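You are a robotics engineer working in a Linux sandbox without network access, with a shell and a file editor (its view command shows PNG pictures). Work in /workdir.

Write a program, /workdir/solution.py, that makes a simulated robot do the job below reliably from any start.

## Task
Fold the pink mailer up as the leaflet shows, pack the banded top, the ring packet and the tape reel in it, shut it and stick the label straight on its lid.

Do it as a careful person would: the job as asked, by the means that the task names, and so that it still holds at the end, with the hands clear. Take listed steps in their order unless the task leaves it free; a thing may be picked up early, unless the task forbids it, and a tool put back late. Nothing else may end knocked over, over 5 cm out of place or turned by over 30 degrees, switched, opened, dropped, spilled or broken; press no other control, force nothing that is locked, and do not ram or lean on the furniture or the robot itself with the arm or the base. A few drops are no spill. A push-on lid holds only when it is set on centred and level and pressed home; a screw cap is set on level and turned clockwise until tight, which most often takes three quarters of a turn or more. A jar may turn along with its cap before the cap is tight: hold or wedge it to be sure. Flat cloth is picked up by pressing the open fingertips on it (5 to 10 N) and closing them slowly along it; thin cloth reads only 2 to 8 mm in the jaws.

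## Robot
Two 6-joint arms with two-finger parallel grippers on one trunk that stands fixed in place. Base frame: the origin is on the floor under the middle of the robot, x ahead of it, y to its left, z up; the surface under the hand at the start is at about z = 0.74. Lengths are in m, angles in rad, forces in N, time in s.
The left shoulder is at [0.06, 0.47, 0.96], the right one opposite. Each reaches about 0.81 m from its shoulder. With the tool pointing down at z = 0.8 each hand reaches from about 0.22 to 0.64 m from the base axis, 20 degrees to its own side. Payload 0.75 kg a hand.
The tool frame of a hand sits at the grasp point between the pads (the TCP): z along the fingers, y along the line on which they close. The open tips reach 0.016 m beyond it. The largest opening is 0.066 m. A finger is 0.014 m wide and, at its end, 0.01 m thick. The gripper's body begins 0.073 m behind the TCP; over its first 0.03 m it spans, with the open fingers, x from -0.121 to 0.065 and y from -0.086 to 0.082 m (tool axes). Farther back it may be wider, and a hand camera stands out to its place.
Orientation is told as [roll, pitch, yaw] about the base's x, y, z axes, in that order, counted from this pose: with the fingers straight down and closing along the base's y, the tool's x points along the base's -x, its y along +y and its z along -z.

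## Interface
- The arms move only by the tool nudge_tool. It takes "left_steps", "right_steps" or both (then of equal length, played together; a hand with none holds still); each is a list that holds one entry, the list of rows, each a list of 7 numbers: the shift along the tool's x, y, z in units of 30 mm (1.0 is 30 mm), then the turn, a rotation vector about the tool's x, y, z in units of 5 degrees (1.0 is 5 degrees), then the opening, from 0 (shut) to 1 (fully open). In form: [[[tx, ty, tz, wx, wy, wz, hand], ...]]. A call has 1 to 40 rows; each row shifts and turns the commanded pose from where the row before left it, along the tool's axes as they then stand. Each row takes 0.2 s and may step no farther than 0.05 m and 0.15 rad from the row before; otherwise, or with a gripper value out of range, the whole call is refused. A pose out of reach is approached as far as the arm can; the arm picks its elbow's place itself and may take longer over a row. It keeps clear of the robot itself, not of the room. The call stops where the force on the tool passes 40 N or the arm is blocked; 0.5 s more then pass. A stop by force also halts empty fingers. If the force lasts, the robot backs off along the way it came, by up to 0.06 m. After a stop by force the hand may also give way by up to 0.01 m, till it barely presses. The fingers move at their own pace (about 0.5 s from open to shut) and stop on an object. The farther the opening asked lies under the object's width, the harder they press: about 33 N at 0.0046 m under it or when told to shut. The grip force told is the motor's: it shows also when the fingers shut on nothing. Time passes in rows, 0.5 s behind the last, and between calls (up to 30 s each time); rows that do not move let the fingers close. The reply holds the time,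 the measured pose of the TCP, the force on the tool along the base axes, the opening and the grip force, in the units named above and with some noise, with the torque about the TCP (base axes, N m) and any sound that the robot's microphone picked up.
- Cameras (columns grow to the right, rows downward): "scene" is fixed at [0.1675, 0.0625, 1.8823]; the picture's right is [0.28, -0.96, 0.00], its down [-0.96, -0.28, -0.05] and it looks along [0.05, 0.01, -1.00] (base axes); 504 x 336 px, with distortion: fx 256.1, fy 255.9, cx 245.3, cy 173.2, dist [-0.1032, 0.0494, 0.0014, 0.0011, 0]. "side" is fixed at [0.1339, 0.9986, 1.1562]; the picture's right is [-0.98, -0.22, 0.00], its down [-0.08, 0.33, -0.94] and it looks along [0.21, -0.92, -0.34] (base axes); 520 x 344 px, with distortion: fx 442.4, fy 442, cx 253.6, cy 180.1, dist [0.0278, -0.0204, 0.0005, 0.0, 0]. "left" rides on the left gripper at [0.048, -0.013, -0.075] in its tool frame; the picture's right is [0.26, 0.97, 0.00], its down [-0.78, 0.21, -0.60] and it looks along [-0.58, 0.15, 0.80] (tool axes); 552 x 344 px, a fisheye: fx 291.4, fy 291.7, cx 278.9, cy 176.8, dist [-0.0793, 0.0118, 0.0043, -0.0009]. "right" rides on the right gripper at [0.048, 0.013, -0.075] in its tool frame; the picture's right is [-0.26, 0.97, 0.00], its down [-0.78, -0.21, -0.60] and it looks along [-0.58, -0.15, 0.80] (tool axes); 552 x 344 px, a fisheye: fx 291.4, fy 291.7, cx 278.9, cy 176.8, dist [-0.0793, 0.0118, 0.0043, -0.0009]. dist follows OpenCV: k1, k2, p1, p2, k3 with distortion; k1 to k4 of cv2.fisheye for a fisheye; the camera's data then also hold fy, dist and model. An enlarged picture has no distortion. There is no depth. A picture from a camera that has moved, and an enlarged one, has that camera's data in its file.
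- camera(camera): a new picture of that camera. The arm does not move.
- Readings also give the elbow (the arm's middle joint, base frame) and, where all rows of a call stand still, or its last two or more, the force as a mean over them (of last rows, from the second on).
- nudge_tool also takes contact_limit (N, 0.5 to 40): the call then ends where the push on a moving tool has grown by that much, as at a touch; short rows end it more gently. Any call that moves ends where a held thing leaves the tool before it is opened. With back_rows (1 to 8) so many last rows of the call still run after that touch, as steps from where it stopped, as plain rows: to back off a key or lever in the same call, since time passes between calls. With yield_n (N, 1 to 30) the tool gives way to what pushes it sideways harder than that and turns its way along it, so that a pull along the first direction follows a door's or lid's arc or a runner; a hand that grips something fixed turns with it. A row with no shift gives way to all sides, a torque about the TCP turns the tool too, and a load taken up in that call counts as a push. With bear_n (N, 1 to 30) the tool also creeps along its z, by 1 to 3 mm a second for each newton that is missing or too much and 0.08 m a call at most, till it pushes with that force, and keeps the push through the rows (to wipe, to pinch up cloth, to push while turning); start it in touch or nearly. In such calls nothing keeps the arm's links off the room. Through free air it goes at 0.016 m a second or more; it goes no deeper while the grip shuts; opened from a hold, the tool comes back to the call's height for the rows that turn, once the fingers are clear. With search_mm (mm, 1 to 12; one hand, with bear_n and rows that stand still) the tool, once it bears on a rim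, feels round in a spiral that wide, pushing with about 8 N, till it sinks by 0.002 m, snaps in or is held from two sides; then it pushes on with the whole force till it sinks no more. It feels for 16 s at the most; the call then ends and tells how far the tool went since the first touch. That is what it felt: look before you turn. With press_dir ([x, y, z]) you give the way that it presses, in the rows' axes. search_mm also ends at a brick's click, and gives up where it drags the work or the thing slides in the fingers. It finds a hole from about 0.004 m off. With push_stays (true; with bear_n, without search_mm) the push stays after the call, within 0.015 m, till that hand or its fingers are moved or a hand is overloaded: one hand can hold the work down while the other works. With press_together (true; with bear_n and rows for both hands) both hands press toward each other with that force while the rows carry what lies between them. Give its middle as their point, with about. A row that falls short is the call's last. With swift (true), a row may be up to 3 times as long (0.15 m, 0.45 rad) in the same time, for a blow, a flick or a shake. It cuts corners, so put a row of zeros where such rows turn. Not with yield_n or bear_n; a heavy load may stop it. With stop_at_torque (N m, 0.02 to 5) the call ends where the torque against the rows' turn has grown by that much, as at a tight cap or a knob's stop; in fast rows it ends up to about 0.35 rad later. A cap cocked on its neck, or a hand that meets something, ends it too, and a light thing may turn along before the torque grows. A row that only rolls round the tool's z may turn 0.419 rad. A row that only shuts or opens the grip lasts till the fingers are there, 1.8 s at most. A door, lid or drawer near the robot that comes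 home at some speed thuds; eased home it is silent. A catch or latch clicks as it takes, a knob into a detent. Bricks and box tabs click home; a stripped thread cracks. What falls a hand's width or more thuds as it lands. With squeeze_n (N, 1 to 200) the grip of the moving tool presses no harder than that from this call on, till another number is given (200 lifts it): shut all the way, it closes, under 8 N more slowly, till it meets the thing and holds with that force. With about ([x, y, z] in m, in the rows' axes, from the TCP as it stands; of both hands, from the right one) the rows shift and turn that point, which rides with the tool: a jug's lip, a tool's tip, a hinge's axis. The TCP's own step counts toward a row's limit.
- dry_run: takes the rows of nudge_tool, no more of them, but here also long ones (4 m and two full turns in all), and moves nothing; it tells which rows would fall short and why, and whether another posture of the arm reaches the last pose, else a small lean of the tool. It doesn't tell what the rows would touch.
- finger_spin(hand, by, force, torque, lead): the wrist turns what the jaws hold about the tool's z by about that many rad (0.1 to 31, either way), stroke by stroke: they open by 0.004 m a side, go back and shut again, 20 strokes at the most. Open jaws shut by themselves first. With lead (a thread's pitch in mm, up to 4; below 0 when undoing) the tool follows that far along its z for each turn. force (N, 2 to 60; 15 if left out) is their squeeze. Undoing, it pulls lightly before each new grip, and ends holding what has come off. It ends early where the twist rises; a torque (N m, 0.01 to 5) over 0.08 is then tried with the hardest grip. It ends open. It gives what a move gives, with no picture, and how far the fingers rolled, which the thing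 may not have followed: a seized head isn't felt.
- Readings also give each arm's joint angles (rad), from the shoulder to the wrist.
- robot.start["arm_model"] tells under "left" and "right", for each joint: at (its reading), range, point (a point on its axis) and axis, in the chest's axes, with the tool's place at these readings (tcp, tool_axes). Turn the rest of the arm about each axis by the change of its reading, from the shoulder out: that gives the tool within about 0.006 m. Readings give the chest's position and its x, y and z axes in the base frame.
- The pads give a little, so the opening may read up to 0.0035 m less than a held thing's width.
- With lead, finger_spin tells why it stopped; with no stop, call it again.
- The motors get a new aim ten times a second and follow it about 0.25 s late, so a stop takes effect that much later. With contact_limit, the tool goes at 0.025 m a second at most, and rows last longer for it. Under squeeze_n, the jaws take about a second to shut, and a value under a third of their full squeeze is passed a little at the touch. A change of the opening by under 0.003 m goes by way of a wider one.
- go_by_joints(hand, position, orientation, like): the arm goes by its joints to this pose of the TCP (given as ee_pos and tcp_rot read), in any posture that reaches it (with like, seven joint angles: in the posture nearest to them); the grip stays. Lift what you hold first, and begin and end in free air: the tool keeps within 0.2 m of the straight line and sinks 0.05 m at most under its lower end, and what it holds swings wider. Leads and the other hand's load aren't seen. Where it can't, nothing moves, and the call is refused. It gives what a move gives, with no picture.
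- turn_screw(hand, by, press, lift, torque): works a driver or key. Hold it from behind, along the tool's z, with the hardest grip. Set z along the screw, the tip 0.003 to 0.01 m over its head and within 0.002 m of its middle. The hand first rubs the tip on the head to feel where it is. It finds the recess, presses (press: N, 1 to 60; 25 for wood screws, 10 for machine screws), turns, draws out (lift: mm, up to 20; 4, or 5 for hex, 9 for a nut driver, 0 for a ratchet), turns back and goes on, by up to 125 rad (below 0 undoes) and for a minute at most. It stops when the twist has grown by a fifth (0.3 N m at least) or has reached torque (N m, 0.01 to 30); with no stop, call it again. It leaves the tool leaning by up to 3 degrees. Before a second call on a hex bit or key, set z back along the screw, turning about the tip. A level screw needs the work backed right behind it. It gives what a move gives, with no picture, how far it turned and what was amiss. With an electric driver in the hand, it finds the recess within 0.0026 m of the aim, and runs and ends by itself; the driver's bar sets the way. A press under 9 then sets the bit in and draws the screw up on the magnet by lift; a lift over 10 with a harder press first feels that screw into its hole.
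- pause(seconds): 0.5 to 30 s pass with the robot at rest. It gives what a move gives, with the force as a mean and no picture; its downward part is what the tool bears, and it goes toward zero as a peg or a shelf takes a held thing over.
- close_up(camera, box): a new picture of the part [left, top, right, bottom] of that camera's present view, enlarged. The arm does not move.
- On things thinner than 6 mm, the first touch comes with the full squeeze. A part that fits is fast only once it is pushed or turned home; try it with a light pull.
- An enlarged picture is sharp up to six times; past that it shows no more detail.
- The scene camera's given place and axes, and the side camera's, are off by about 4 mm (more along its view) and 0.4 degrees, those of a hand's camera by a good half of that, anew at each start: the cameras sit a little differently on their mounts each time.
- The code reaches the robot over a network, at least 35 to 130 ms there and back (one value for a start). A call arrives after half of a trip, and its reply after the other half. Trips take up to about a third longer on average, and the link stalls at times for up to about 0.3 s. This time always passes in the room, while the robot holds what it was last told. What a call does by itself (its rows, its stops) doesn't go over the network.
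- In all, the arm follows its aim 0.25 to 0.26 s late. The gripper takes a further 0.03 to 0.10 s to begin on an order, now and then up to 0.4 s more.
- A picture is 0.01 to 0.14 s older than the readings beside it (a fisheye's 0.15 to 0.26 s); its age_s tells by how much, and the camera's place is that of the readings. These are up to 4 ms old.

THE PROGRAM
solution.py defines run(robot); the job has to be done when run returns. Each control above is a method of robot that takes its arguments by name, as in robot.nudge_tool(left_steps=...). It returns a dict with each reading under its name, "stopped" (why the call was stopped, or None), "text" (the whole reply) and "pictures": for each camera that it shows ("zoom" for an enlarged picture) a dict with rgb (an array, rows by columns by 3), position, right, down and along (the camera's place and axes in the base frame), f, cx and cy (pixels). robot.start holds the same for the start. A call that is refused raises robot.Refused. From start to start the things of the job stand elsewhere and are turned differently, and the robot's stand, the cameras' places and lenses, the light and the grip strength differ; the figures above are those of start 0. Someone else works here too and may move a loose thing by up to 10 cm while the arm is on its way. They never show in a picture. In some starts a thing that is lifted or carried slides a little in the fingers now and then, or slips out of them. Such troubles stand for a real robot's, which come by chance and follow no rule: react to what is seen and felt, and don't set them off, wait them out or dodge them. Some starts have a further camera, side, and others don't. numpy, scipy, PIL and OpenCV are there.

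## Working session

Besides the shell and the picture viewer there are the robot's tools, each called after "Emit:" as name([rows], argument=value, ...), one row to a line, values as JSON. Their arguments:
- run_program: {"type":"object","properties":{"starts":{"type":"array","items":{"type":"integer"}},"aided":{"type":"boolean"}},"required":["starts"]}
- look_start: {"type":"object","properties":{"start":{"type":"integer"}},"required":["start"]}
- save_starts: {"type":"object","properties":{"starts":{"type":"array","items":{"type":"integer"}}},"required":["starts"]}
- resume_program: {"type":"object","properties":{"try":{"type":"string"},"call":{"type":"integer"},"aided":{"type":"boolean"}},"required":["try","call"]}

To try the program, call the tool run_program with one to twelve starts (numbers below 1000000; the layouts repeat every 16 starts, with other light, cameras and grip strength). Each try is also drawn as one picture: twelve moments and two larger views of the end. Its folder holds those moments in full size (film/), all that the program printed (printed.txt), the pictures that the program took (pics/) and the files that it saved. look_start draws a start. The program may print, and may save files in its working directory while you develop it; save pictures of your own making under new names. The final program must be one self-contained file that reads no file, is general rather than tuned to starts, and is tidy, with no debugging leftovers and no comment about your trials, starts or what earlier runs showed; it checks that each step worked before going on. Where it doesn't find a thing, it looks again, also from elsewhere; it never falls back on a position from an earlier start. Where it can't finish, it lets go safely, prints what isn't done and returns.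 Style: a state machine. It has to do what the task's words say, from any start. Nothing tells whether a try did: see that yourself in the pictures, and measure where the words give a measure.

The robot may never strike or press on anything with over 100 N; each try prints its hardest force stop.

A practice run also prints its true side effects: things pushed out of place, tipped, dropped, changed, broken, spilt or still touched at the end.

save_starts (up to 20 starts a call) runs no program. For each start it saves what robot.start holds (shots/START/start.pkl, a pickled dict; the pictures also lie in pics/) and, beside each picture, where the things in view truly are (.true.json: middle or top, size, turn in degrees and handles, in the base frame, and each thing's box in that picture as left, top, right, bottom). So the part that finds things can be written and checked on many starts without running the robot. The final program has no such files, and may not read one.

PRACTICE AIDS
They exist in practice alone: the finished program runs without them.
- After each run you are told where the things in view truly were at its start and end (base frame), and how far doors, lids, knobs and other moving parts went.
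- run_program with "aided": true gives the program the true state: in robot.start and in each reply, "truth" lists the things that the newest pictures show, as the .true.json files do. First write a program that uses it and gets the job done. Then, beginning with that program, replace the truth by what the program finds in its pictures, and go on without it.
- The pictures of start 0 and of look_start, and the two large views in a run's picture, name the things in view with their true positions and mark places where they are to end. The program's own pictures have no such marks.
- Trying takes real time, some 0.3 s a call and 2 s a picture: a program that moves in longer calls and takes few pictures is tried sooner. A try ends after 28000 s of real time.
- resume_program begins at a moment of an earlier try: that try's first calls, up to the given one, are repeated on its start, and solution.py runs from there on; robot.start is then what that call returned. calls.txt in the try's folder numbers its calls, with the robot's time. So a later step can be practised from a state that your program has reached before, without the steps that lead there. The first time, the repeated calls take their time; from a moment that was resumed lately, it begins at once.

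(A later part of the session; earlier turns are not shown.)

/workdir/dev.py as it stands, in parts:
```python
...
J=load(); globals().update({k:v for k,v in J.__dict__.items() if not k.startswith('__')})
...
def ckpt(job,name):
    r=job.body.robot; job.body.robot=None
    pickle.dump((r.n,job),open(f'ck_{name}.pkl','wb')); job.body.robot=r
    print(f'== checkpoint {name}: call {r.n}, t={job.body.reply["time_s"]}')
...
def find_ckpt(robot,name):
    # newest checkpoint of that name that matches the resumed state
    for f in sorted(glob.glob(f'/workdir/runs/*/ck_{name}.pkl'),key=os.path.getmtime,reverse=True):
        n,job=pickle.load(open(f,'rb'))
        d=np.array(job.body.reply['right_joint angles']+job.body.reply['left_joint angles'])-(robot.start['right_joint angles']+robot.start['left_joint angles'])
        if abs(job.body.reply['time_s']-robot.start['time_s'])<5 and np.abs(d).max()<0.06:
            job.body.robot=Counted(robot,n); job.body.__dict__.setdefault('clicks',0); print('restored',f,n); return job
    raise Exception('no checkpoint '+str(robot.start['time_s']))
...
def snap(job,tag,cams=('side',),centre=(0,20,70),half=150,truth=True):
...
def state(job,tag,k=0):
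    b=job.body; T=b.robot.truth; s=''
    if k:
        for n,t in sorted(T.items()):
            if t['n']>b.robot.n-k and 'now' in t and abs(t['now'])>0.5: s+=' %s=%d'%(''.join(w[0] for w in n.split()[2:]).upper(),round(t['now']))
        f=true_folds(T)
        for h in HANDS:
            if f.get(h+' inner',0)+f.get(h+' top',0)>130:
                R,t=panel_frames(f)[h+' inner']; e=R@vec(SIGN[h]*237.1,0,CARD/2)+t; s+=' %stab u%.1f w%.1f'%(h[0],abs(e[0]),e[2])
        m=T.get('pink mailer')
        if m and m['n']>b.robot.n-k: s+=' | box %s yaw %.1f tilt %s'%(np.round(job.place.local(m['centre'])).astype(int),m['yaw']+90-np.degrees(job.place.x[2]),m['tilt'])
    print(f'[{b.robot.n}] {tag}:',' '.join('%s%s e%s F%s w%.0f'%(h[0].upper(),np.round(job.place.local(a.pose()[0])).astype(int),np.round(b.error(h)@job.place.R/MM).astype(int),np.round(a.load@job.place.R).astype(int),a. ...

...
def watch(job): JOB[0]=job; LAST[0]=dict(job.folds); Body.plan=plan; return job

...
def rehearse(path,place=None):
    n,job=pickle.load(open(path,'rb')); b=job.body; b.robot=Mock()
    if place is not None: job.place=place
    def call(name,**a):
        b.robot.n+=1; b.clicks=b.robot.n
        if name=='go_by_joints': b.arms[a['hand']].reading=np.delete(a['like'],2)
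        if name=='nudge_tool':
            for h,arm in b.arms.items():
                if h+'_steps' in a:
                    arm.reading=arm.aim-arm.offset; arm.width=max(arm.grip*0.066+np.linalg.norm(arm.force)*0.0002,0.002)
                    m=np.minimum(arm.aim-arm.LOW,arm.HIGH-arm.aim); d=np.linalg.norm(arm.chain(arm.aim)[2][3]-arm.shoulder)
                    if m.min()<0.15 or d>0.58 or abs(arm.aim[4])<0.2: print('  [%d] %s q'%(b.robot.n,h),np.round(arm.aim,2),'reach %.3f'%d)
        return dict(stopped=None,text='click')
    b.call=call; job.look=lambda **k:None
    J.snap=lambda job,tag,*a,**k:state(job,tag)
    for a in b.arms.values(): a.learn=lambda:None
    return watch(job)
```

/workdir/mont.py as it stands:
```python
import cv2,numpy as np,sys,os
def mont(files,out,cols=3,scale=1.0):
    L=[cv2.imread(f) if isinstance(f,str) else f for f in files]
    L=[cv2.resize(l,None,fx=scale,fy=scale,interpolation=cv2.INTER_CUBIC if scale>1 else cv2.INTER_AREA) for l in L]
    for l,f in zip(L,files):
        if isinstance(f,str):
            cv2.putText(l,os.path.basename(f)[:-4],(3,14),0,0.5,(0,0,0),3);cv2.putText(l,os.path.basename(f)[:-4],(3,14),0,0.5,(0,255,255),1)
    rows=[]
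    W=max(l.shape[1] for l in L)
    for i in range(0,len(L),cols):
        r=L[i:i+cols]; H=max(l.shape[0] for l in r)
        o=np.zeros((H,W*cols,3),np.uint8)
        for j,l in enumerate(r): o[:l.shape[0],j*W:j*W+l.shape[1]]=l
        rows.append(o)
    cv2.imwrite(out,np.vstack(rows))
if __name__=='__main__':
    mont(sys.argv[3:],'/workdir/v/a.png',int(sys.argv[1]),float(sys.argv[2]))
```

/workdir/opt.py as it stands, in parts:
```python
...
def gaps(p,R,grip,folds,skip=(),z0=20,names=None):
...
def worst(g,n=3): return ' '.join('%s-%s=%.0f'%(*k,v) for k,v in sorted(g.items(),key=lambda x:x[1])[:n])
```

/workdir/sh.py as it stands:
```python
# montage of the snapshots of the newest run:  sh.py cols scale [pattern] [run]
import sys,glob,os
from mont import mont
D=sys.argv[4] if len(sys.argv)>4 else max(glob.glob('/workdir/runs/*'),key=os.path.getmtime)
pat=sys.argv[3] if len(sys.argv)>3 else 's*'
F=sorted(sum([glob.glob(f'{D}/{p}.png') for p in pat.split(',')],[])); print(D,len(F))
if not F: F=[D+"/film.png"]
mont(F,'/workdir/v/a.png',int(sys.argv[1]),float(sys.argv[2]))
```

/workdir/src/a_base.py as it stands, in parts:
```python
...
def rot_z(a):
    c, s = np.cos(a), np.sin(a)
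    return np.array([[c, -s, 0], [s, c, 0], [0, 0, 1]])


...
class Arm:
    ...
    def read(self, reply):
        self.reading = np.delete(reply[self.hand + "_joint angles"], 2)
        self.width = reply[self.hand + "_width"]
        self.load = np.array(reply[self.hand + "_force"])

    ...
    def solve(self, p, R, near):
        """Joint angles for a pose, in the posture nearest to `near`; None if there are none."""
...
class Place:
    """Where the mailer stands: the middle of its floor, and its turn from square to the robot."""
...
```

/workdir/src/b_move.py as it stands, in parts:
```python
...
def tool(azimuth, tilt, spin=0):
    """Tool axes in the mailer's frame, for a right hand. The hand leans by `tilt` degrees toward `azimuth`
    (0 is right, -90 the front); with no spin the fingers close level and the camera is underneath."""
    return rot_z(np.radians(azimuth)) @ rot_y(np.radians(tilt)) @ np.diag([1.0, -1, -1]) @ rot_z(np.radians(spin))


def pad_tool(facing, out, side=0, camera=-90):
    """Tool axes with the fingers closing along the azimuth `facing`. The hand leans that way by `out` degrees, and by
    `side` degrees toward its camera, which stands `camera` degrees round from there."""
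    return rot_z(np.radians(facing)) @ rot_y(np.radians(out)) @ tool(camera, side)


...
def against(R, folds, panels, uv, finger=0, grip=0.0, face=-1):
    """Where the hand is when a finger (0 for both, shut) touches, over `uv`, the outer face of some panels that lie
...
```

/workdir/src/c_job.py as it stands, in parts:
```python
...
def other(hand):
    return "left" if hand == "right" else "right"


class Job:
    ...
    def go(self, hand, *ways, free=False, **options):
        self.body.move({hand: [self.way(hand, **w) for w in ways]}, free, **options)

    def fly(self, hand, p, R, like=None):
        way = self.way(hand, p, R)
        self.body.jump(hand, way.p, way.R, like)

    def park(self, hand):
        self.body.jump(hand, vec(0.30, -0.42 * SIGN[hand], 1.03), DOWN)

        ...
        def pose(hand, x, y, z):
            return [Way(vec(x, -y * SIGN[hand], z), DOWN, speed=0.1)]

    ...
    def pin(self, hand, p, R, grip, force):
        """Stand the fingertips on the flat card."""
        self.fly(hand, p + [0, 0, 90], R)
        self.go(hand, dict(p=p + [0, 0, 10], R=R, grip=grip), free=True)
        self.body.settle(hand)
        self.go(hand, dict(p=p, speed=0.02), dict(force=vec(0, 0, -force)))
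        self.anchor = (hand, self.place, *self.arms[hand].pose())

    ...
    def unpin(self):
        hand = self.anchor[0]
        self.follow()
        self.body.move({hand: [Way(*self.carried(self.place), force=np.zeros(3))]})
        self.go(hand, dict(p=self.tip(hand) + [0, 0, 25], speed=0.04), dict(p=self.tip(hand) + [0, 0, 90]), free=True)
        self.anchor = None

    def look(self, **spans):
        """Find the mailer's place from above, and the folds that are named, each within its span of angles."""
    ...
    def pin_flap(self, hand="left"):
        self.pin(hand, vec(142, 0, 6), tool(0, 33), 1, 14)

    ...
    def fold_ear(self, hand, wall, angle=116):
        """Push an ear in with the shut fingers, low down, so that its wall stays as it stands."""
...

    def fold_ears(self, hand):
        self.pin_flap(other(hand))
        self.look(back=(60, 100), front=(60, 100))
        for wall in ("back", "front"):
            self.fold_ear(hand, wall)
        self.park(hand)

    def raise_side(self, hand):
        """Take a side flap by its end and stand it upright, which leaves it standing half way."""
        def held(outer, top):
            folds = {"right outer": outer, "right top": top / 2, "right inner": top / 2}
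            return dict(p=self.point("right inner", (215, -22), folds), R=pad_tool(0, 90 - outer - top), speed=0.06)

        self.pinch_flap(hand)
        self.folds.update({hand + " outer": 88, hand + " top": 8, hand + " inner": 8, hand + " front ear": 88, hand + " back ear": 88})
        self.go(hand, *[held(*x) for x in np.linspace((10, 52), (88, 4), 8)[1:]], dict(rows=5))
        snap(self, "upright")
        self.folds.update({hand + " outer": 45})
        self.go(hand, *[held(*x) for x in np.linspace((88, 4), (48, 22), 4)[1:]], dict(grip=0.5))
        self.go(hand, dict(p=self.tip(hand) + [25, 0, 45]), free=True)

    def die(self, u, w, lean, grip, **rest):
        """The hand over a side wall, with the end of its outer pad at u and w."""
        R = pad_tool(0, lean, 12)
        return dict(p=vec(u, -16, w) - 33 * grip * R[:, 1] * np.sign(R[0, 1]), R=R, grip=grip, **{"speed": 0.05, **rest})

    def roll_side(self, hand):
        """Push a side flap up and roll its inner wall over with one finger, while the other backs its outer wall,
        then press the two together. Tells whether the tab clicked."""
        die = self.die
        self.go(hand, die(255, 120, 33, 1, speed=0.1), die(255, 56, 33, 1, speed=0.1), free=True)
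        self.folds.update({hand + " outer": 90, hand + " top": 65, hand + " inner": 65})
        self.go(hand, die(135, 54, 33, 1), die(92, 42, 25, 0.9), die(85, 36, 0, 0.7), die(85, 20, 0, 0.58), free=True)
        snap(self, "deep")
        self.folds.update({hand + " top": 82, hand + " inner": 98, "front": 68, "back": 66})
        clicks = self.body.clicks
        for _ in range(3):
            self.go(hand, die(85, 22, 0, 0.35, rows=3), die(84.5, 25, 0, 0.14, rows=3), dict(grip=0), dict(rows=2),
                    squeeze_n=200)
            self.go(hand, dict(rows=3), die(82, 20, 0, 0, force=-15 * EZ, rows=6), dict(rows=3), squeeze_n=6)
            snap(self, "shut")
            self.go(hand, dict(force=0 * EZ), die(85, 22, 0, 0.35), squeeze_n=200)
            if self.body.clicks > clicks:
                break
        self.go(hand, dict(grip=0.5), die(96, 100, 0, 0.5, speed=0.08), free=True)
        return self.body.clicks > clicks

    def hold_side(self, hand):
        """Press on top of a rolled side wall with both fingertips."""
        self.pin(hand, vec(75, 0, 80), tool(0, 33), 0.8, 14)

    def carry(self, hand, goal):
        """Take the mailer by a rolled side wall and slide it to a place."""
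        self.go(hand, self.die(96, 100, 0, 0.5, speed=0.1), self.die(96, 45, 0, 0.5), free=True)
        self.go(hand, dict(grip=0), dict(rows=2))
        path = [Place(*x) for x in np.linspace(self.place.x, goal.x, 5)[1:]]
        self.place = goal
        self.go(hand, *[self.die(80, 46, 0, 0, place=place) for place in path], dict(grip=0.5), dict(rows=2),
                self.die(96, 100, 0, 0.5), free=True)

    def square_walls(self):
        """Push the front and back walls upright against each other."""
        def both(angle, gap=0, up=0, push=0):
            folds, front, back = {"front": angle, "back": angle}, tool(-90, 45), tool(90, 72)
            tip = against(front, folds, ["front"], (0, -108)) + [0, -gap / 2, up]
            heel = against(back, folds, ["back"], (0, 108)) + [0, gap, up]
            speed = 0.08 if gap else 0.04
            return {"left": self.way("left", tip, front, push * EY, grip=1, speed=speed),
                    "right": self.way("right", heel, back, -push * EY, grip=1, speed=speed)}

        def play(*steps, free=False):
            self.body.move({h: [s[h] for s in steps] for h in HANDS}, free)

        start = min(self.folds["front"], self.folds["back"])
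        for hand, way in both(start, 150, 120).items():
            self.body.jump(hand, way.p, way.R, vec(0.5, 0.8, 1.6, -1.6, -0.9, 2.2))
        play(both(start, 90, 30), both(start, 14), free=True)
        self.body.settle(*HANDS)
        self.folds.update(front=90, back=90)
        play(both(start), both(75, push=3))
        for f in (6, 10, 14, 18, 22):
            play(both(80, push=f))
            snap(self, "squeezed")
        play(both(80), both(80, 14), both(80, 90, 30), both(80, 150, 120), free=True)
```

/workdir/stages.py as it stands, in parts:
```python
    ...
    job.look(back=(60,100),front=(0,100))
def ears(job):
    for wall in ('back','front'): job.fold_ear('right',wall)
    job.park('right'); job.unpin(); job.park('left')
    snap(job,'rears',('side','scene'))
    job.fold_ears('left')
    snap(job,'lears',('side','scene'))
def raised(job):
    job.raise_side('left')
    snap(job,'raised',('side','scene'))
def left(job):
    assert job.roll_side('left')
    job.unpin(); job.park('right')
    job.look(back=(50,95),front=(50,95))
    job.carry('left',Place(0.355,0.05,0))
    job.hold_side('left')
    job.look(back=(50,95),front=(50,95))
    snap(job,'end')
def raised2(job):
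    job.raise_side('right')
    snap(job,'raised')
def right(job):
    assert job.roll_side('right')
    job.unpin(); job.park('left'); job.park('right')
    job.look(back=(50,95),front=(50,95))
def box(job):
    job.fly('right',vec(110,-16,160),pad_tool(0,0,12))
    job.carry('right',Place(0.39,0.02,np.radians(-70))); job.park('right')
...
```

Emit:
resume_program(try="056_start5", call=138, aided=true)

```text
start 5: the program ran to its end; ended at 319 s after 26 calls; force stops 0; side effects: order box left side is still touched; picture: runs/066_start5/film.png
truly, at the start (base frame, m): pink mailer middle [0.334, 0.048, 0.741], turned -101.0 degrees; banded top middle [0.447, 0.372, 0.757], turned -83.0 degrees; pink mailer inside top [0.338, 0.047, 0.743], turned -101.0 degrees; ring packet middle [0.372, 0.389, 0.757], turned -95.0 degrees; tape reel middle [0.304, 0.341, 0.757], turned -87.0 degrees; label middle [0.325, -0.325, 0.815], turned -90.0 degrees; small green board middle [0.378, 0.369, 0.744], turned -87.0 degrees; pink mailer left inner wall middle [0.373, 0.243, 0.741], turned to 0.0 degrees (shut 90.0, open 0.0); pink mailer left wall top middle [0.365, 0.205, 0.741], turned to 0.0 degrees (shut 90.0, open 0.0); pink mailer right outer wall middle [0.31, -0.07, 0.741], turned to -0.0 degrees (shut 90.0, open 0.0); pink mailer right front ear middle [0.232, -0.035, 0.741], turned to -0.0 degrees (shut 90.0, open 0.0); pink mailer right wall top middle [0.302, -0.109, 0.741], turned to 0.0 degrees (shut 90.0, open 0.0); pink mailer front wall middle [0.25, 0.065, 0.741], turned to -0.0 degrees (shut 90.0, open 0.0); pink mailer left outer wall middle [0.357, 0.166, 0.741], turned to -0.0 degrees (shut 90.0, open 0.0); pink mailer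 right back ear middle [0.396, -0.068, 0.741], turned to 0.0 degrees (shut 90.0, open 0.0); pink mailer right inner wall middle [0.295, -0.147, 0.741], turned to 0.0 degrees (shut 90.0, open 0.0)
truly, at the end (base frame, m): pink mailer middle [0.417, 0.026, 0.742], turned -86.0 degrees; banded top middle [0.447, 0.372, 0.757], turned -83.0 degrees; pink mailer inside top [0.421, 0.026, 0.743], turned -86.0 degrees; ring packet middle [0.372, 0.389, 0.757], turned -95.0 degrees; tape reel middle [0.304, 0.341, 0.757], turned -87.0 degrees; label middle [0.325, -0.325, 0.815], turned -90.0 degrees; pink mailer left wall top middle [0.407, 0.186, 0.742], turned to 2.5 degrees (shut 90.0, open 0.0); pink mailer left outer wall middle [0.409, 0.146, 0.741], turned to -0.1 degrees (shut 90.0, open 0.0); pink mailer left inner wall middle [0.404, 0.223, 0.753], turned to 15.4 degrees (shut 90.0, open 0.0); pink mailer left front ear middle [0.356, 0.124, 0.776], turned to -8.1 degrees (shut 90.0, open 0.0); pink mailer left back ear middle [0.47, 0.131, 0.775], turned to -1.1 degrees (shut 90.0, open 0.0); pink mailer left lid wing middle [0.493, 0.13, 0.856], turned to 1.0 degrees (shut 90.0, open 0.0); pink mailer right front ear middle [0.369, -0.079, 0.776], turned to -8.1 degrees (shut 90.0, open 0.0); pink mailer front wall middle [0.366, 0.023, 0.778], turned to 86.1 degrees (shut 90.0, open 0.0); pink mailer back wall middle [0.476, 0.03, 0.777], turned to 73.2 degrees (shut 90.0, open 0.0); pink mailer right wall top middle [0.427, -0.134, 0.742], turned to 0.1 degrees (shut 90.0, open 0.0)
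truly, parts that move: pink mailer left inner wall turns from 90 (shut) to 0 (open) degrees: 0 at the start, 0 to 33.9 on the way, 15.4 at the end; pink mailer left wall top turns from 90 (shut) to 0 (open) degrees: 0 at the start, 0 to 15.1 on the way, 2.5 at the end; pink mailer right outer wall turns from 90 (shut) to 0 (open) degrees: -0 at the start, -0.5 to 0.5 on the way, 0 at the end; pink mailer right front ear turns from 90 (shut) to 0 (open) degrees: -0 at the start, -20.5 to 1.7 on the way, -8.1 at the end; pink mailer right wall top turns from 90 (shut) to 0 (open) degrees: 0 at the start, 0 to 0.1 on the way, 0.1 at the end; pink mailer front wall turns from 90 (shut) to 0 (open) degrees: -0 at the start, -0 to 146.8 on the way, 86.1 at the end; pink mailer left outer wall turns from 90 (shut) to 0 (open) degrees: -0 at the start, -0.1 to 15.6 on the way, -0.1 at the end; pink mailer right back ear turns from 90 (shut) to 0 (open) degrees: 0 at the start, -12.8 to 0.1 on the way, -1.1 at the end
 FW=61 LBE=-1 LFE=-1 LIW=16 LLW=1 LWT=2 RFE=-1 | box [-7 -5  2] yaw 0.3 tilt 0
  look [-0.1 -0.  -0.7] 275 {'back': '74.4+-0.1', 'front': '66.9+-0.3'}
[144] after58: L[-142 2 6] e[1 3 0] F[-3 -5 20] w66 R[155 -32 153] e[0 3 0] F[-5 5 -3] w0  BW=73 FW=67 LBE=-1 LFE=-1 LIW=16 LLW=1 LWT=2 RFE=-1 RLW=-1 | box [-7 -5  1] yaw 1.1 tilt 0
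[146] 02 held95: L[-142 2 6] e[1 3 0] F[-2 -3 20] w66 R[ 33 -57 61] e[-2 -2 -2] F[ 6 -6 2] w0  BW=73 FW=93 LBE=-1 LFE=-1 LIW=16 LLW=1 LOW=1 LWT=2 RFE=-1 | box [-7 -5  3] yaw 1.1 tilt 1
  look [-1.6 -0.6  0.2] 389 {'back': '73.8+-0.1', 'front': '78.6+-0.2'}
[148] after95: L[-142 4 6] e[1 3 0] F[-2 -4 21] w66 R[ 153 -103 135] e[-1 -1 0] F[-6 4 -4] w0  BW=73 FW=84 LBE=-1 LFE=-1 LIW=16 LLW=1 LWT=2 RFE=-1 | box [-7 -4  1] yaw 0.9 tilt 0
[150] 03 flat: L[-148 9 6] e[-4 8 0] F[-3 -2 21] w66 R[29 1 27] e[-6 1 13] F[ 9 -9 24] w0  BW=73 FW=147 LBE=-1 LFE=-21 LIW=16 LWT=2 RBE=-1 RFE=-20 | box [-11   9   1] yaw 3.9 tilt 0
  look [14.1  4.5  3.4] 347 {'back': '73.9+-0.1', 'front': '78.6+-0.2'}
[152] afterflat: L[-143 4 7] e[-4 9 1] F[-4 -1 21] w66 R[154 -98 152] e[0 0 1] F[-5 5 -3] w0  BW=73 FW=86 LBE=-1 LFE=-8 LIW=16 LLW=1 LWT=2 RFE=-8 | box [-7 -4  2] yaw 0.5 tilt 0
[154] 04 held75: L[-143 3 7] e[-3 8 1] F[-3 -1 20] w66 R[ 35 -51 63] e[ 0 1 -1] F[-7 7 -4] w0  BW=73 FW=76 LBE=-1 LFE=-8 LIW=15 LWT=2 RBE=-1 RFE=-8 | box [-7 -4  1] yaw 0.5 tilt 0
  look [-2.2 -0.9  0.4] 337 {'back': '73.3+-0.1', 'front': '78.4+-0.3'}
[156] after75: L[-143 6 7] e[-3 8 1] F[-4 -2 20] w66 R[157 -12 146] e[ 3 1 -3] F[-4 7 -3] w0  LBE=-1 LFE=-8 LIW=15 LLW=1 LWT=2 RBE=-1 RFE=-8 RLW=-1 | box [-8 -2  1] yaw 0.1 tilt 0
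[158] 05 held58: L[-143 7 7] e[-3 9 1] F[-3 0 20] w66 R[ 36 -68 61] e[1 3 1] F[-7 8 -3] w0  BW=73 FW=60 LBE=-1 LFE=-8 LIW=15 LLW=1 LWT=2 RFE=-8 | box [-8 -2  2] yaw 0.1 tilt 0
  look [ 3.1  1.  -0.8] 259 {'back': '74.4+-0.1', 'front': '68.1+-0.3'}
[160] after58: L[-143 1 7] e[-3 8 1] F[-4 -1 21] w66 R[157 -22 153] e[1 4 1] F[-6 7 -3] w0  BW=73 FW=68 LBE=-1 LFE=-8 LIW=15 LLW=1 LWT=2 RFE=-8 RLW=-1 | box [-7 -5  2] yaw 0.9 tilt 0
[162] 06 held95: L[-143 1 7] e[-3 8 1] F[-4 -1 20] w66 R[ 34 -57 61] e[-1 -2 -2] F[ 5 -7 2] w0  BW=73 FW=93 LBE=-1 LFE=-8 LIW=15 LLW=1 LOW=1 LWT=2 RFE=-8 | box [-7 -5  3] yaw 0.9 tilt 1
  look [-1.4 -0.4  0.2] 356 {'back': '73.9+-0.1', 'front': '78.6+-0.2'}
[164] after95: L[-143 3 7] e[-3 8 1] F[-4 -1 22] w66 R[157 -96 137] e[ 2 1 -3] F[-5 5 -4] w0  BW=73 FW=86 LBE=-1 LFE=-8 LIW=15 LLW=1 LWT=2 RFE=-8 | box [-7 -4  2] yaw 0.7 tilt 0
```

```bash
cd /workdir; cat > t6.py <<'E'
from opt import *
job=rehearse('runs/056_start5/ck_raised.pkl')
F=dict(front=86,back=86)
way=[(255,120,33,1),(255,56,33,1),(135,54,33,1),(92,42,25,.9),(85,36,0,.7),(85,20,0,.58),(84.5,22,0,.14),(96,100,0,.5)]
for cam,side,v,yaw in ((90,-4,-16,0),(90,-8,-14,0),(90,-4,-16,15),(90,-4,-16,-15),(-90,33,4,0)):
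    for pl in ((0.415,0.0),(0.415,-0.1),(0.355,0.0),(0.355,0.1)):
        out=[];q=None;G={}
        pts=np.concatenate([np.linspace(a,b,8) for a,b in zip(way,way[1:])])
        Q=[]
        for u,w,lean,grip in pts:
            R=pad_tool(0,lean,side,cam); p=vec(u,v,w)-33*grip*R[:,1]*np.sign(R[0,1])
            W=job.way('right',p,R,place=Place(*pl,np.radians(yaw))); arm=job.arms['right']
            arm.LOW=arm.LOW*0-9; arm.HIGH=arm.HIGH*0+9
            q=arm.solve(W.p,W.R,vec(1,.5,1.5,0,1,0) if q is None else q)
            if q is None: break
            Q.append(q)
            if pl==(0.415,0.0):
                for k,x in gaps(p,R,grip,F,names=('front','back','lid','tuck','right wing')).items(): G[k]=min(G.get(k,99),x)
        Q=np.unwrap(np.array(Q),axis=0)
        print(cam,side,yaw,pl,len(Q),'q3',Q[:,3].min().round(2),Q[:,3].max().round(2),'q4',Q[:,4].min().round(2),'q5',Q[:,5].min().round(2),Q[:,5].max().round(2),worst(G) if G else '')
E
python t6.py
```

```text
90 -4 0 (0.415, 0.0) 56 q3 -0.06 0.96 q4 0.54 q5 2.76 4.07 fing-front=4 cam-lid=8 cam-right wing=8
90 -4 0 (0.415, -0.1) 56 q3 -0.07 0.96 q4 0.55 q5 2.54 3.94 
90 -4 0 (0.355, 0.0) 56 q3 -0.07 1.1 q4 0.43 q5 2.65 4.18 
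90 -4 0 (0.355, 0.1) 56 q3 -0.07 1.02 q4 0.43 q5 -3.3 -2.03 
90 -8 0 (0.415, 0.0) 56 q3 -0.14 1.05 q4 0.44 q5 2.68 4.13 fing-front=2 cam-lid=13 cam-right wing=13
90 -8 0 (0.415, -0.1) 56 q3 -0.15 1.05 q4 0.45 q5 2.46 4.02 
90 -8 0 (0.355, 0.0) 56 q3 -3.3 -1.92 q4 -1.02 q5 -0.58 1.11 
90 -8 0 (0.355, 0.1) 56 q3 -3.28 -2.05 q4 -1.28 q5 -0.21 1.16 
90 -4 15 (0.415, 0.0) 56 q3 -0.05 0.77 q4 0.78 q5 2.72 3.77 fing-front=4 cam-lid=8 cam-right wing=8
90 -4 15 (0.415, -0.1) 56 q3 -0.04 0.8 q4 0.73 q5 2.53 3.63 
90 -4 15 (0.355, 0.0) 56 q3 -0.06 0.86 q4 0.65 q5 2.64 3.87 
90 -4 15 (0.355, 0.1) 56 q3 -0.05 0.81 q4 0.7 q5 2.89 3.96 
90 -4 -15 (0.415, 0.0) 56 q3 -3.22 -1.85 q4 -1.16 q5 -0.36 1.23 fing-front=4 cam-lid=8 cam-right wing=8
90 -4 -15 (0.415, -0.1) 56 q3 -3.23 -1.89 q4 -0.99 q5 -0.62 1.12 
90 -4 -15 (0.355, 0.0) 56 q3 -3.23 -1.55 q4 -1.09 q5 -0.55 1.34 
90 -4 -15 (0.355, 0.1) 56 q3 -0.07 1.16 q4 0.14 q5 -3.03 -1.73 
-90 33 0 (0.415, 0.0) 56 q3 -1.08 2.44 q4 -0.8 q5 -1.67 1.84 fing-front=0 rail-front=10 brk-tuck=13
-90 33 0 (0.415, -0.1) 56 q3 1.65 5.46 q4 0.18 q5 -4.76 -1.16 
-90 33 0 (0.355, 0.0) 56 q3 -0.17 2.4 q4 -0.82 q5 -1.51 1.02 
-90 33 0 (0.355, 0.1) 56 q3 0.6 2.51 q4 -1.04 q5 -1.63 0.46 
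```

```bash
cd /workdir; python - <<'E'
s=open('src/c_job.py').read()
# ears
a=s.index('    def fold_ears'); b=s.index('    def raise_side')
s=s[:a]+'''    def spread_ears(self, hand):
        """Push in between two folded ears and spread the fingers, so that the ears stay in by themselves."""
        R = tool(-15, 51)
        self.go(hand, dict(p=vec(150, -10, 70), R=R, grip=0.62), dict(p=vec(122, 0, 22)), free=True)
        self.folds.update({hand + " front ear": 147, hand + " back ear": 147})
        self.go(hand, dict(p=vec(52, 0, 18), speed=0.05), dict(grip=0.82, rows=4), dict(rows=8))
        snap(self, "spread")
        self.folds.update({hand + " front ear": 84, hand + " back ear": 84})
        self.go(hand, dict(grip=0.55), dict(p=vec(115, 0, 24), speed=0.05), dict(p=vec(170, -20, 100)), free=True)

    def fold_ears(self, hand):
        self.pin_flap(other(hand))
        self.look(back=(60, 100), front=(60, 100))
        for wall in ("back", "front"):
            self.fold_ear(hand, wall)
        self.spread_ears(hand)

    def erect(self, hand, wall):
        """Push a long wall in from outside until it is upright."""
        R, panel, uv = (tool(-10, 30), "front", (35, -110)) if wall == "front" else (tool(20, 60), "right wing", (86, 138))
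        away = EY if wall == "back" else -EY

        def touch(a):
            return against(R, {wall: a}, [panel], uv)

        rest = self.folds[wall]
        aside = vec(20, 0, 50) if wall == "front" else vec(85, 10, 20)
        self.fly(hand, touch(rest) + 12 * away + aside + [40, 0, 60], R)
        self.go(hand, dict(p=touch(rest) + 12 * away + aside, R=R, grip=0), dict(p=touch(rest) + 12 * away), free=True)
        self.folds[wall] = 95
        self.go(hand, dict(p=touch(95), speed=0.04), dict(rows=3))
        snap(self, "erect")
        self.folds[wall] = 86
        self.go(hand, dict(p=touch(86) + 14 * away, speed=0.04), dict(p=touch(86) + 14 * away + aside),
                dict(p=touch(86) + 14 * away + aside + [40, 0, 60], speed=0.12), free=True)

'''+s[b:]
a=s.index('    def die('); b=s.index('        snap(self, "deep")')
s=s[:a]+'''    def die(self, u, w, lean, grip, spin=0, **rest):
        """The hand over a side wall, with the end of its outer pad at u and w; `spin` turns it about the inner pad."""
        R = pad_tool(0, lean, -4, 90)
        inner = vec(u, -16, w) - 66 * grip * R[:, 1] * np.sign(R[0, 1])
        R = R @ rot_z(np.radians(spin))
        return dict(p=inner + 33 * grip * R[:, 1] * np.sign(R[0, 1]), R=R, grip=grip, **{"speed": 0.05, **rest})

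    def fly_die(self, hand, *pose):
        way = self.die(*pose)
        self.fly(hand, way["p"], way["R"], vec(1, 0.5, 1.5, 0, 1, -2.5))

    def roll_side(self, hand):
        """Push a side flap up and roll its inner wall over with one finger, while the other backs its outer wall,
        then press the two together and slide the tab into its slot. Tells whether it clicked."""
        die = self.die
        self.fly_die(hand, 280, 190, 33, 1, 55)
        self.go(hand, die(265, 120, 33, 1, 55, speed=0.1), die(255, 56, 33, 1, 55, speed=0.1), free=True)
        self.folds.update({hand + " outer": 90, hand + " top": 65, hand + " inner": 65})
        self.go(hand, die(135, 54, 33, 1, 28), die(92, 42, 25, 0.9, 10), die(85, 36, 0, 0.7), die(85, 20, 0, 0.58), free=True)
'''+s[b:]
s=s.replace('''hand + " inner": 98, "front": 68, "back": 66})''','''hand + " inner": 98})''')
s=s.replace("self.pin(hand, vec(75, 0, 80), tool(0, 33), 0.8, 14)","self.pin(hand, vec(75, -10, 80), tool(0, 30), 0.8, 14)")
s=s.replace('''        self.go(hand, self.die(96, 100, 0, 0.5, speed=0.1), self.die(96, 45''','''        self.fly_die(hand, 96, 170, 0, 0.5)
        self.go(hand, self.die(96, 100, 0, 0.5, speed=0.1), self.die(96, 45''')
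s=s[:s.index('    def square_walls')].rstrip()+'\n'
open('src/c_job.py','w').write(s)
s=open('stages.py').read()
a=s.index('def ears'); b=s.index('def play')
s=s[:a]+'''def ears(job):
    for wall in ('back','front'): job.fold_ear('right',wall)
    job.spread_ears('right')
    job.park('right'); job.unpin(); job.park('left')
    job.fold_ears('left'); job.park('left')
    job.look(back=(50,95),front=(50,95)); state(job,'ears',1)
    job.erect('left','back'); job.erect('left','front'); job.park('left')
    job.look(back=(50,95),front=(50,95)); state(job,'erect',1)
def raised(job):
    job.raise_side('left'); job.park('left')
    job.look(back=(50,95),front=(50,95)); state(job,'raised',1)
def left(job):
    assert job.roll_side('left')
    job.unpin(); job.park('right')
    job.look(back=(50,95),front=(50,95)); state(job,'left',1)
    job.carry('left',Place(0.355,0.05,0))
    job.hold_side('left')
    job.look(back=(50,95),front=(50,95))
def raised2(job):
    job.raise_side('right')
def right(job):
    assert job.roll_side('right')
    job.unpin(); job.park('left'); job.park('right')
    job.look(back=(50,95),front=(50,95))
    snap(job,'end',('side','scene'))
'''+s[b:]
open('stages.py','w').write(s)
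E
cat > r.py <<'E'
from stages import *
import stages
job=rehearse('runs/056_start5/ck_walls.pkl'); stages.snap=J.snap=stages.state=lambda *a,**k:print(a[1])
job.folds['left top']=15
ears(job); raised(job); left(job); raised2(job); right(job)
E
python r.py
```

```text
ear
ear
spread
ear
ear
spread
ears
erect
erect
erect
upright
raised
deep
shut
left
  edge 0.0 1.4
upright
deep
shut
end
```

```bash
cd /workdir; sed -i 's/    if place is not None: job.place=place/    job.nocheck=0\n    if place is not None: job.place=place/' dev.py; python r.py | cut -c1-200
```

```text
  [3] near: r:fing-right back ear=2
ear
  [6] near: r:fing-right front ear=-1
ear
  [9] near: r:fing-right front ear=-1 r:fing-front=-1 r:fing-right back ear=1 r:rail-right wing=5
spread
  [10] near: r:fing-right front ear=5 r:fing-front=5 r:rail-right wing=5
  [20] near: l:cam-left inner=-0 l:fing-left back ear=2
ear
  [21] near: l:cam-left inner=5
  [23] near: l:fing-left front ear=-1 l:cam-left inner=6
ear
  [24] near: l:cam-left inner=5
  [25] near: l:cam-left inner=4
  [26] near: l:fing-left front ear=-1 l:fing-front=-1 l:fing-left back ear=1 l:cam-left inner=4 l:rail-left wing=5
spread
  [27] near: l:fing-left front ear=5 l:fing-front=5 l:rail-left wing=5 l:cam-left inner=6
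ears
  [31] near: l:fing-left wing=-1
erect
erect
erect
upright
raised
  [48] near: l:fing-left outer=-1 l:fing-left inner=-1 l:fing-left top=-0 l:fing-left front ear=2
deep
  [49] near: l:fing-left inner=-1 l:fing-left top=-1 l:fing-left front ear=-1 l:fing-left outer=0
  [50] near: l:fing-left front ear=-1 l:fing-left top=-1 l:fing-left outer=-0 l:fing-left inner=2
shut
  [51] near: l:fing-left front ear=-1 l:fing-left top=-0 l:fing-left outer=-0 l:fing-left inner=4
  [52] near: l:fing-left outer=5 l:fing-left top=5
left
  [58] near: l:fing-left top=-1 l:fing-left front ear=-0 l:fing-left inner=2 l:fing-left outer=2
  [59] near: l:cam-lid=-1 l:cam-left wing=-1 l:fing-left inner=-1 l:fing-left top=-0 l:fing-lid=2 l:rail-lid=2 l:rail-left wing=3 l:fing-left outer=4 l:cam-tuck=4 l:wrist-lid=4 l:wrist-left wing=5 l:f
  edge 0.0 1.4
  [70] near: l:brk-Rrail=5
upright
  [75] near: r:fing-right outer=-1 r:fing-right inner=-1 r:fing-right top=-0 r:fing-right front ear=2
deep
  [76] near: r:fing-right inner=-1 r:fing-right top=-1 r:fing-right front ear=-1 r:fing-right outer=0
  [77] near: r:fing-right front ear=-1 r:fing-right top=-1 r:fing-right outer=-0 r:fing-right inner=2
shut
  [78] near: r:fing-right front ear=-1 r:fing-right top=-0 r:fing-right outer=-0 r:fing-right inner=4
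  [79] near: r:fing-right outer=5 r:fing-right top=5
end
```

```bash
cd /workdir; sed -i 's/R = tool(-15, 51)/R = tool(-12, 52)/' src/c_job.py; cat > solution.py <<'E'
import sys; sys.path.insert(0,'/workdir')
from stages import *
def run(robot):
    job=watch(find_ckpt(robot,'walls')); job.nocheck=1
    for n in ('ears','raised','left','raised2','right'): globals()[n](job); ckpt(job,n)
E
python - <<'E'
s=open('/workdir/dev.py').read()
s=s.replace("if t['n']>b.robot.n-k and 'now' in t and abs(t['now'])>0.5:","if t['n']>b.robot.n-k and 'now' in t and abs(t['now'])>2.5:")
s=s.replace("for h,a in job.arms.items() if a.pose()[0][2]<1.0)","for h,a in job.arms.items() if a.pose()[0][2]<1.0 and not(job.anchor and job.anchor[0]==h))")
open('/workdir/dev.py','w').write(s)
E
```

```text
(no output)
```

Emit:
resume_program(try="056_start5", call=138, aided=true)

```text
start 5: the program ran to its end; ended at 491 s after 109 calls; force stops 0; side effects: none; picture: runs/067_start5/film.png
truly, at the start (base frame, m): pink mailer middle [0.334, 0.048, 0.741], turned -101.0 degrees; banded top middle [0.447, 0.372, 0.757], turned -83.0 degrees; pink mailer inside top [0.338, 0.047, 0.743], turned -101.0 degrees; ring packet middle [0.372, 0.389, 0.757], turned -95.0 degrees; tape reel middle [0.304, 0.341, 0.757], turned -87.0 degrees; label middle [0.325, -0.325, 0.815], turned -90.0 degrees; small green board middle [0.378, 0.369, 0.744], turned -87.0 degrees; pink mailer left inner wall middle [0.373, 0.243, 0.741], turned to 0.0 degrees (shut 90.0, open 0.0); pink mailer left wall top middle [0.365, 0.205, 0.741], turned to 0.0 degrees (shut 90.0, open 0.0); pink mailer right outer wall middle [0.31, -0.07, 0.741], turned to -0.0 degrees (shut 90.0,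 open 0.0); pink mailer right front ear middle [0.232, -0.035, 0.741], turned to -0.0 degrees (shut 90.0, open 0.0); pink mailer right wall top middle [0.302, -0.109, 0.741], turned to 0.0 degrees (shut 90.0, open 0.0); pink mailer front wall middle [0.25, 0.065, 0.741], turned to -0.0 degrees (shut 90.0, open 0.0); pink mailer left outer wall middle [0.357, 0.166, 0.741], turned to -0.0 degrees (shut 90.0, open 0.0); pink mailer right back ear middle [0.396, -0.068, 0.741], turned to 0.0 degrees (shut 90.0, open 0.0); pink mailer right inner wall middle [0.295, -0.147, 0.741], turned to 0.0 degrees (shut 90.0, open 0.0)
truly, at the end (base frame, m): pink mailer middle [0.349, 0.055, 0.741], turned -90.0 degrees; banded top middle [0.447, 0.372, 0.757], turned -83.0 degrees; pink mailer inside top [0.353, 0.055, 0.743], turned -90.0 degrees; ring packet middle [0.372, 0.389, 0.757], turned -95.0 degrees; tape reel middle [0.304, 0.341, 0.757], turned -87.0 degrees; label middle [0.325, -0.325, 0.815], turned -90.0 degrees; label feeder middle [0.365, -0.325, 0.777], turned -90.0 degrees; small green board middle [0.378, 0.369, 0.744], turned -87.0 degrees; pink mailer left lid wing middle [0.414, 0.153, 0.86], turned to 1.3 degrees (shut 90.0, open 0.0); pink mailer left wall top middle [0.349, 0.135, 0.815], turned to 80.6 degrees (shut 90.0, open 0.0); pink mailer left front ear middle [0.316, 0.135, 0.779], turned to 89.4 degrees (shut 90.0, open 0.0); pink mailer left outer wall middle [0.349, 0.138, 0.778], turned to 89.6 degrees (shut 90.0, open 0.0); skirt on a hanger middle [0.548, -0.725, 1.092], turned -178.0 degrees; pink mailer left inner wall middle [0.349, 0.131, 0.78], turned to 98.8 degrees (shut 90.0, open 0.0); pink mailer left back ear middle [0.382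, 0.135, 0.779], turned to 89.4 degrees (shut 90.0, open 0.0); pink mailer tuck flap middle [0.424, 0.055, 0.94], turned to 0.0 degrees (shut 90.0, open 0.0)
truly, parts that move: pink mailer left inner wall turns from 90 (shut) to 0 (open) degrees: 0 at the start, 0 to 110.4 on the way, 98.8 at the end; pink mailer left wall top turns from 90 (shut) to 0 (open) degrees: 0 at the start, -1.4 to 84.8 on the way, 80.6 at the end; pink mailer right outer wall turns from 90 (shut) to 0 (open) degrees: -0 at the start, -0.7 to 89.9 on the way, 89.6 at the end; pink mailer right front ear turns from 90 (shut) to 0 (open) degrees: -0 at the start, -1.1 to 143.6 on the way, 89.4 at the end; pink mailer right wall top turns from 90 (shut) to 0 (open) degrees: 0 at the start, 0 to 86.5 on the way, 79.9 at the end; pink mailer front wall turns from 90 (shut) to 0 (open) degrees: -0 at the start, -0 to 92.6 on the way, 81.4 at the end; pink mailer left outer wall turns from 90 (shut) to 0 (open) degrees: -0 at the start, -0.1 to 90.5 on the way, 89.6 at the end; pink mailer right back ear turns from 90 (shut) to 0 (open) degrees: 0 at the start, -1.1 to 150.7 on the way, 89.4 at the end
149 RBE=83 RFE=78 | box [-8 -7  2] yaw 0.8 tilt 0
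  look [-0.9  1.   0.5] 324 {'back': '69.5+-0.1', 'front': '74.0+-0.2'}
[175] ears:   BW=68 FW=74 RBE=83 RFE=78 | box [-7 -6  1] yaw 0.3 tilt 0
[179] 07 erect: L[-88 53 89] e[-2 1 -2] F[ 5 11 -5] w0  LBE=84 LFE=82 LLW=4 RBE=83 RFE=78 | box [-7 -6  2] yaw 1.3 tilt 0
[184] 08 erect: L[-34 -57 62] e[ 1 -1 -1] F[-6 -6 1] w0  BW=84 FW=93 LBE=84 LFE=82 RBE=83 RFE=78 | box [-7 -6  2] yaw 1.3 tilt 0
  look [-1.   0.5  0.2] 342 {'back': '85.3+-0.1', 'front': '78.1+-0.2'}
[187] erect:   BW=84 FW=84 RBE=83 RFE=78 | box [-6 -5  2] yaw 1.1 tilt 0
== checkpoint ears: call 187, t=374.4
  look [ 0.  -0.2 -0. ] 341 {}
[194] 09 upright: L[-85 -23 133] e[-1 -1 0] F[-10 -7 0] w3  LFE=88 LIW=7 LOW=81 RBE=83 RFE=78 ROW=6 | box [-7 -5 10] yaw 1.1 tilt 6
  look [-1.8 -0.2  0.7] 283 {'back': '83.8+-0.1', 'front': '78.7+-0.3'}
[198] raised:   BW=83 FW=83 RBE=83 RFE=78 | box [-7 -4  2] yaw 0.4 tilt 0
== checkpoint raised: call 198, t=398.1
[202] 10 deep: L[-67 -14 18] e[-1 2 -2] F[3 1 4] w39  FW=81 LBE=90 LFE=90 LIW=69 LOW=90 LWT=85 RFE=78 ltab u43.9 w8.3 | box [-7 -3  1] yaw 0.4 tilt 0
  [204] heard: click
[205] 11 shut: L[-82 -19 11] e[ 0 -3 -9] F[ 3 1 11] w10  LBE=89 LFE=89 LIW=99 LOW=90 LWT=81 RBE=83 RFE=78 ltab u76.9 w1.4 | box [-7 -6  2] yaw 1.4 tilt 0
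  look [3.4 2.6 0.1] 250 {'back': '83.4+-0.2', 'front': '80.1+-0.6'}
[211] left: L[-76 -16 103] e[0 3 3] F[ 2 2 -5] w33  BW=82 FW=82 LBE=89 LFE=89 LIW=99 LOW=90 LWT=80 ltab u75.7 w1.5 | box [-7 -7  1] yaw 1.0 tilt 0
  look [ 0.4 -0.3  0.1] 267 {'back': '83.0+-0.1', 'front': '173.3+-14.4'}
== checkpoint left: call 219, t=438.1
  look [ 0.   0.1 -0. ] 267 {}
  edge -2.4 1.4
[229] 12 upright: R[ 84 -19 132] e[ 0 3 -1] F[ 8 -4 1] w2  LBE=90 LFE=90 LIW=99 LOW=90 LWT=80 RFE=88 RWT=4 ltab u75.7 w1.4 | box [-4 -4  5] yaw 0.9 tilt 2
== checkpoint raised2: call 231, t=463.2
[235] 13 deep: R[ 66 -15 20] e[0 1 0] F[-2 1 3] w38  LBE=90 LFE=90 LIW=99 LOW=90 LWT=80 RBE=89 RFE=90 RIW=68 ROW=90 RWT=86 ltab u75.6 w1.3 rtab u44.7 w8.0 | box [-7 -4  1] yaw 0.9 tilt 0
  [237] heard: click
[238] 14 shut: R[ 80 -21 14] e[-2 -5 -6] F[-5 1 10] w10  LBE=89 LFE=89 LIW=99 LOW=90 LWT=81 RBE=89 RFE=89 RIW=100 ROW=90 RWT=81 ltab u75.7 w1.4 rtab u76.9 w1.4 | box [-5 -6  1] yaw -0.1 tilt 0
  look [ 1.2 -0.5 -0.5] 381 {'back': '83.1+-0.1', 'front': '83.1+-0.3'}
[247] 15 end:   LBE=89 LFE=89 LIW=99 LOW=90 LWT=81 ltab u75.7 w1.4 rtab u75.6 w1.5 | box [-6 -6  1] yaw 0.7 tilt 0
== checkpoint right: call 247, t=490.9
```

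```bash
cd /workdir; D=$(ls -dt runs/*|head -1); head -c 2600 $D/printed.txt; python sh.py 4 0.55 '*side'
```

```text
restored /workdir/runs/056_start5/ck_walls.pkl 138
[143] 01 ear: R[75 25 21] e[ 5 3 -1] F[ 6 -5 4] w0  BW=84 LIW=16 RBE=113 | box [-6 -6  4] yaw -0.7 tilt 2
[147] 02 ear: R[ 78 -18 19] e[ 3 0 -2] F[ 5 -4 4] w0  FW=89 LIW=16 RBE=58 RFE=107 | box [-7 -5  4] yaw 0.3 tilt 2
[151] 03 spread: R[57 7 18] e[5 7 0] F[ 6 -4 4] w54  BW=68 LIW=16 RBE=151 RFE=144 | box [-6 -5  1] yaw 0.3 tilt 0
  look [ 1.3 -0.7 -0. ] 303 {'back': '69.9+-0.1', 'front': '73.7+-0.2'}
[164] 04 ear: L[-77 26 23] e[-7 3 -2] F[-6 -4 4] w0  BW=82 LBE=113 RBE=83 RFE=78 ROW=4 | box [-7 -8  7] yaw 1.8 tilt 4
[168] 05 ear: L[-77 -19 20] e[-2 1 -4] F[-7 -4 3] w0  FW=89 LBE=59 LFE=115 RBE=83 RFE=78 | box [-8 -7  5] yaw 0.8 tilt 2
[172] 06 spread: L[-56 5 15] e[-4 5 -3] F[-7 -6 4] w54  BW=69 FW=77 LBE=152 LFE=149 RBE=83 RFE=78 | box [-8 -7  2] yaw 0.8 tilt 0
  look [-0.9  1.   0.5] 324 {'back': '69.5+-0.1', 'front': '74.0+-0.2'}
[175] ears:   BW=68 FW=74 RBE=83 RFE=78 | box [-7 -6  1] yaw 0.3 tilt 0
[179] 07 erect: L[-88 53 89] e[-2 1 -2] F[ 5 11 -5] w0  LBE=84 LFE=82 LLW=4 RBE=83 RFE=78 | box [-7 -6  2] yaw 1.3 tilt 0
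[184] 08 erect: L[-34 -57 62] e[ 1 -1 -1] F[-6 -6 1] w0  BW=84 FW=93 LBE=84 LFE=82 RBE=83 RFE=78 | box [-7 -6  2] yaw 1.3 tilt 0
  look [-1.   0.5  0.2] 342 {'back': '85.3+-0.1', 'front': '78.1+-0.2'}
[187] erect:   BW=84 FW=84 RBE=83 RFE=78 | box [-6 -5  2] yaw 1.1 tilt 0
== checkpoint ears: call 187, t=374.4
  look [ 0.  -0.2 -0. ] 341 {}
[194] 09 upright: L[-85 -23 133] e[-1 -1 0] F[-10 -7 0] w3  LFE=88 LIW=7 LOW=81 RBE=83 RFE=78 ROW=6 | box [-7 -5 10] yaw 1.1 tilt 6
  look [-1.8 -0.2  0.7] 283 {'back': '83.8+-0.1', 'front': '78.7+-0.3'}
[198] raised:   BW=83 FW=83 RBE=83 RFE=78 | box [-7 -4  2] yaw 0.4 tilt 0
== checkpoint raised: call 198, t=398.1
[202] 10 deep: L[-67 -14 18] e[-1 2 -2] F[3 1 4] w39  FW=81 LBE=90 LFE=90 LIW=69 LOW=90 LWT=85 RFE=78 ltab u43.9 w8.3 | box [-7 -3  1] yaw 0.4 tilt 0
  [204] heard: click
[205] 11 shut: L[-82 -19 11] e[ 0 -3 -9] F[ 3 1 11] w10  LBE=89 LFE=89 LIW=99 LOW=90 LWT=81 RBE=83 RFE=78 ltab u76.9 w1.4 | box [-7 -6  2] yaw 1.4 tilt 0
  look [3.4 2.6 0.1] 250 {'back': '83.4+-0.2', 'front': '80.1+-0.6'}
[211] left: L[-76 -16 103] e[0 3 3] F[ 2 2 -5] w33  BW=82 FW=82 LBE=89 LFE=89 LIW=99 LOW=90 LWT=80 ltab u75.7 w1.5 | box [-7 -7  1] yaw 1.0 tilt 0
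  look [ 0.4 -0.3  0.1] 267 {'back': '83.0+-0.1', 'front': '173.3+-14.4'}
== checkpoint left: call 219, t=438.1
  look [ 0.   0.1 -0. ] 267 {}
  edge -2.4 1.4
[229] 12 upright: R[ 84 -19 132] e[ 0 3 -1] F[ 8 -4 1] w2  LBE=90 LFE=90 LIW=99 LOW=90 LWT=80 RFE=88 RWT=4 ltab u75.7 w1.4 | box [-4 -4  5] yaw 0./workdir/runs/067_start5 15
```

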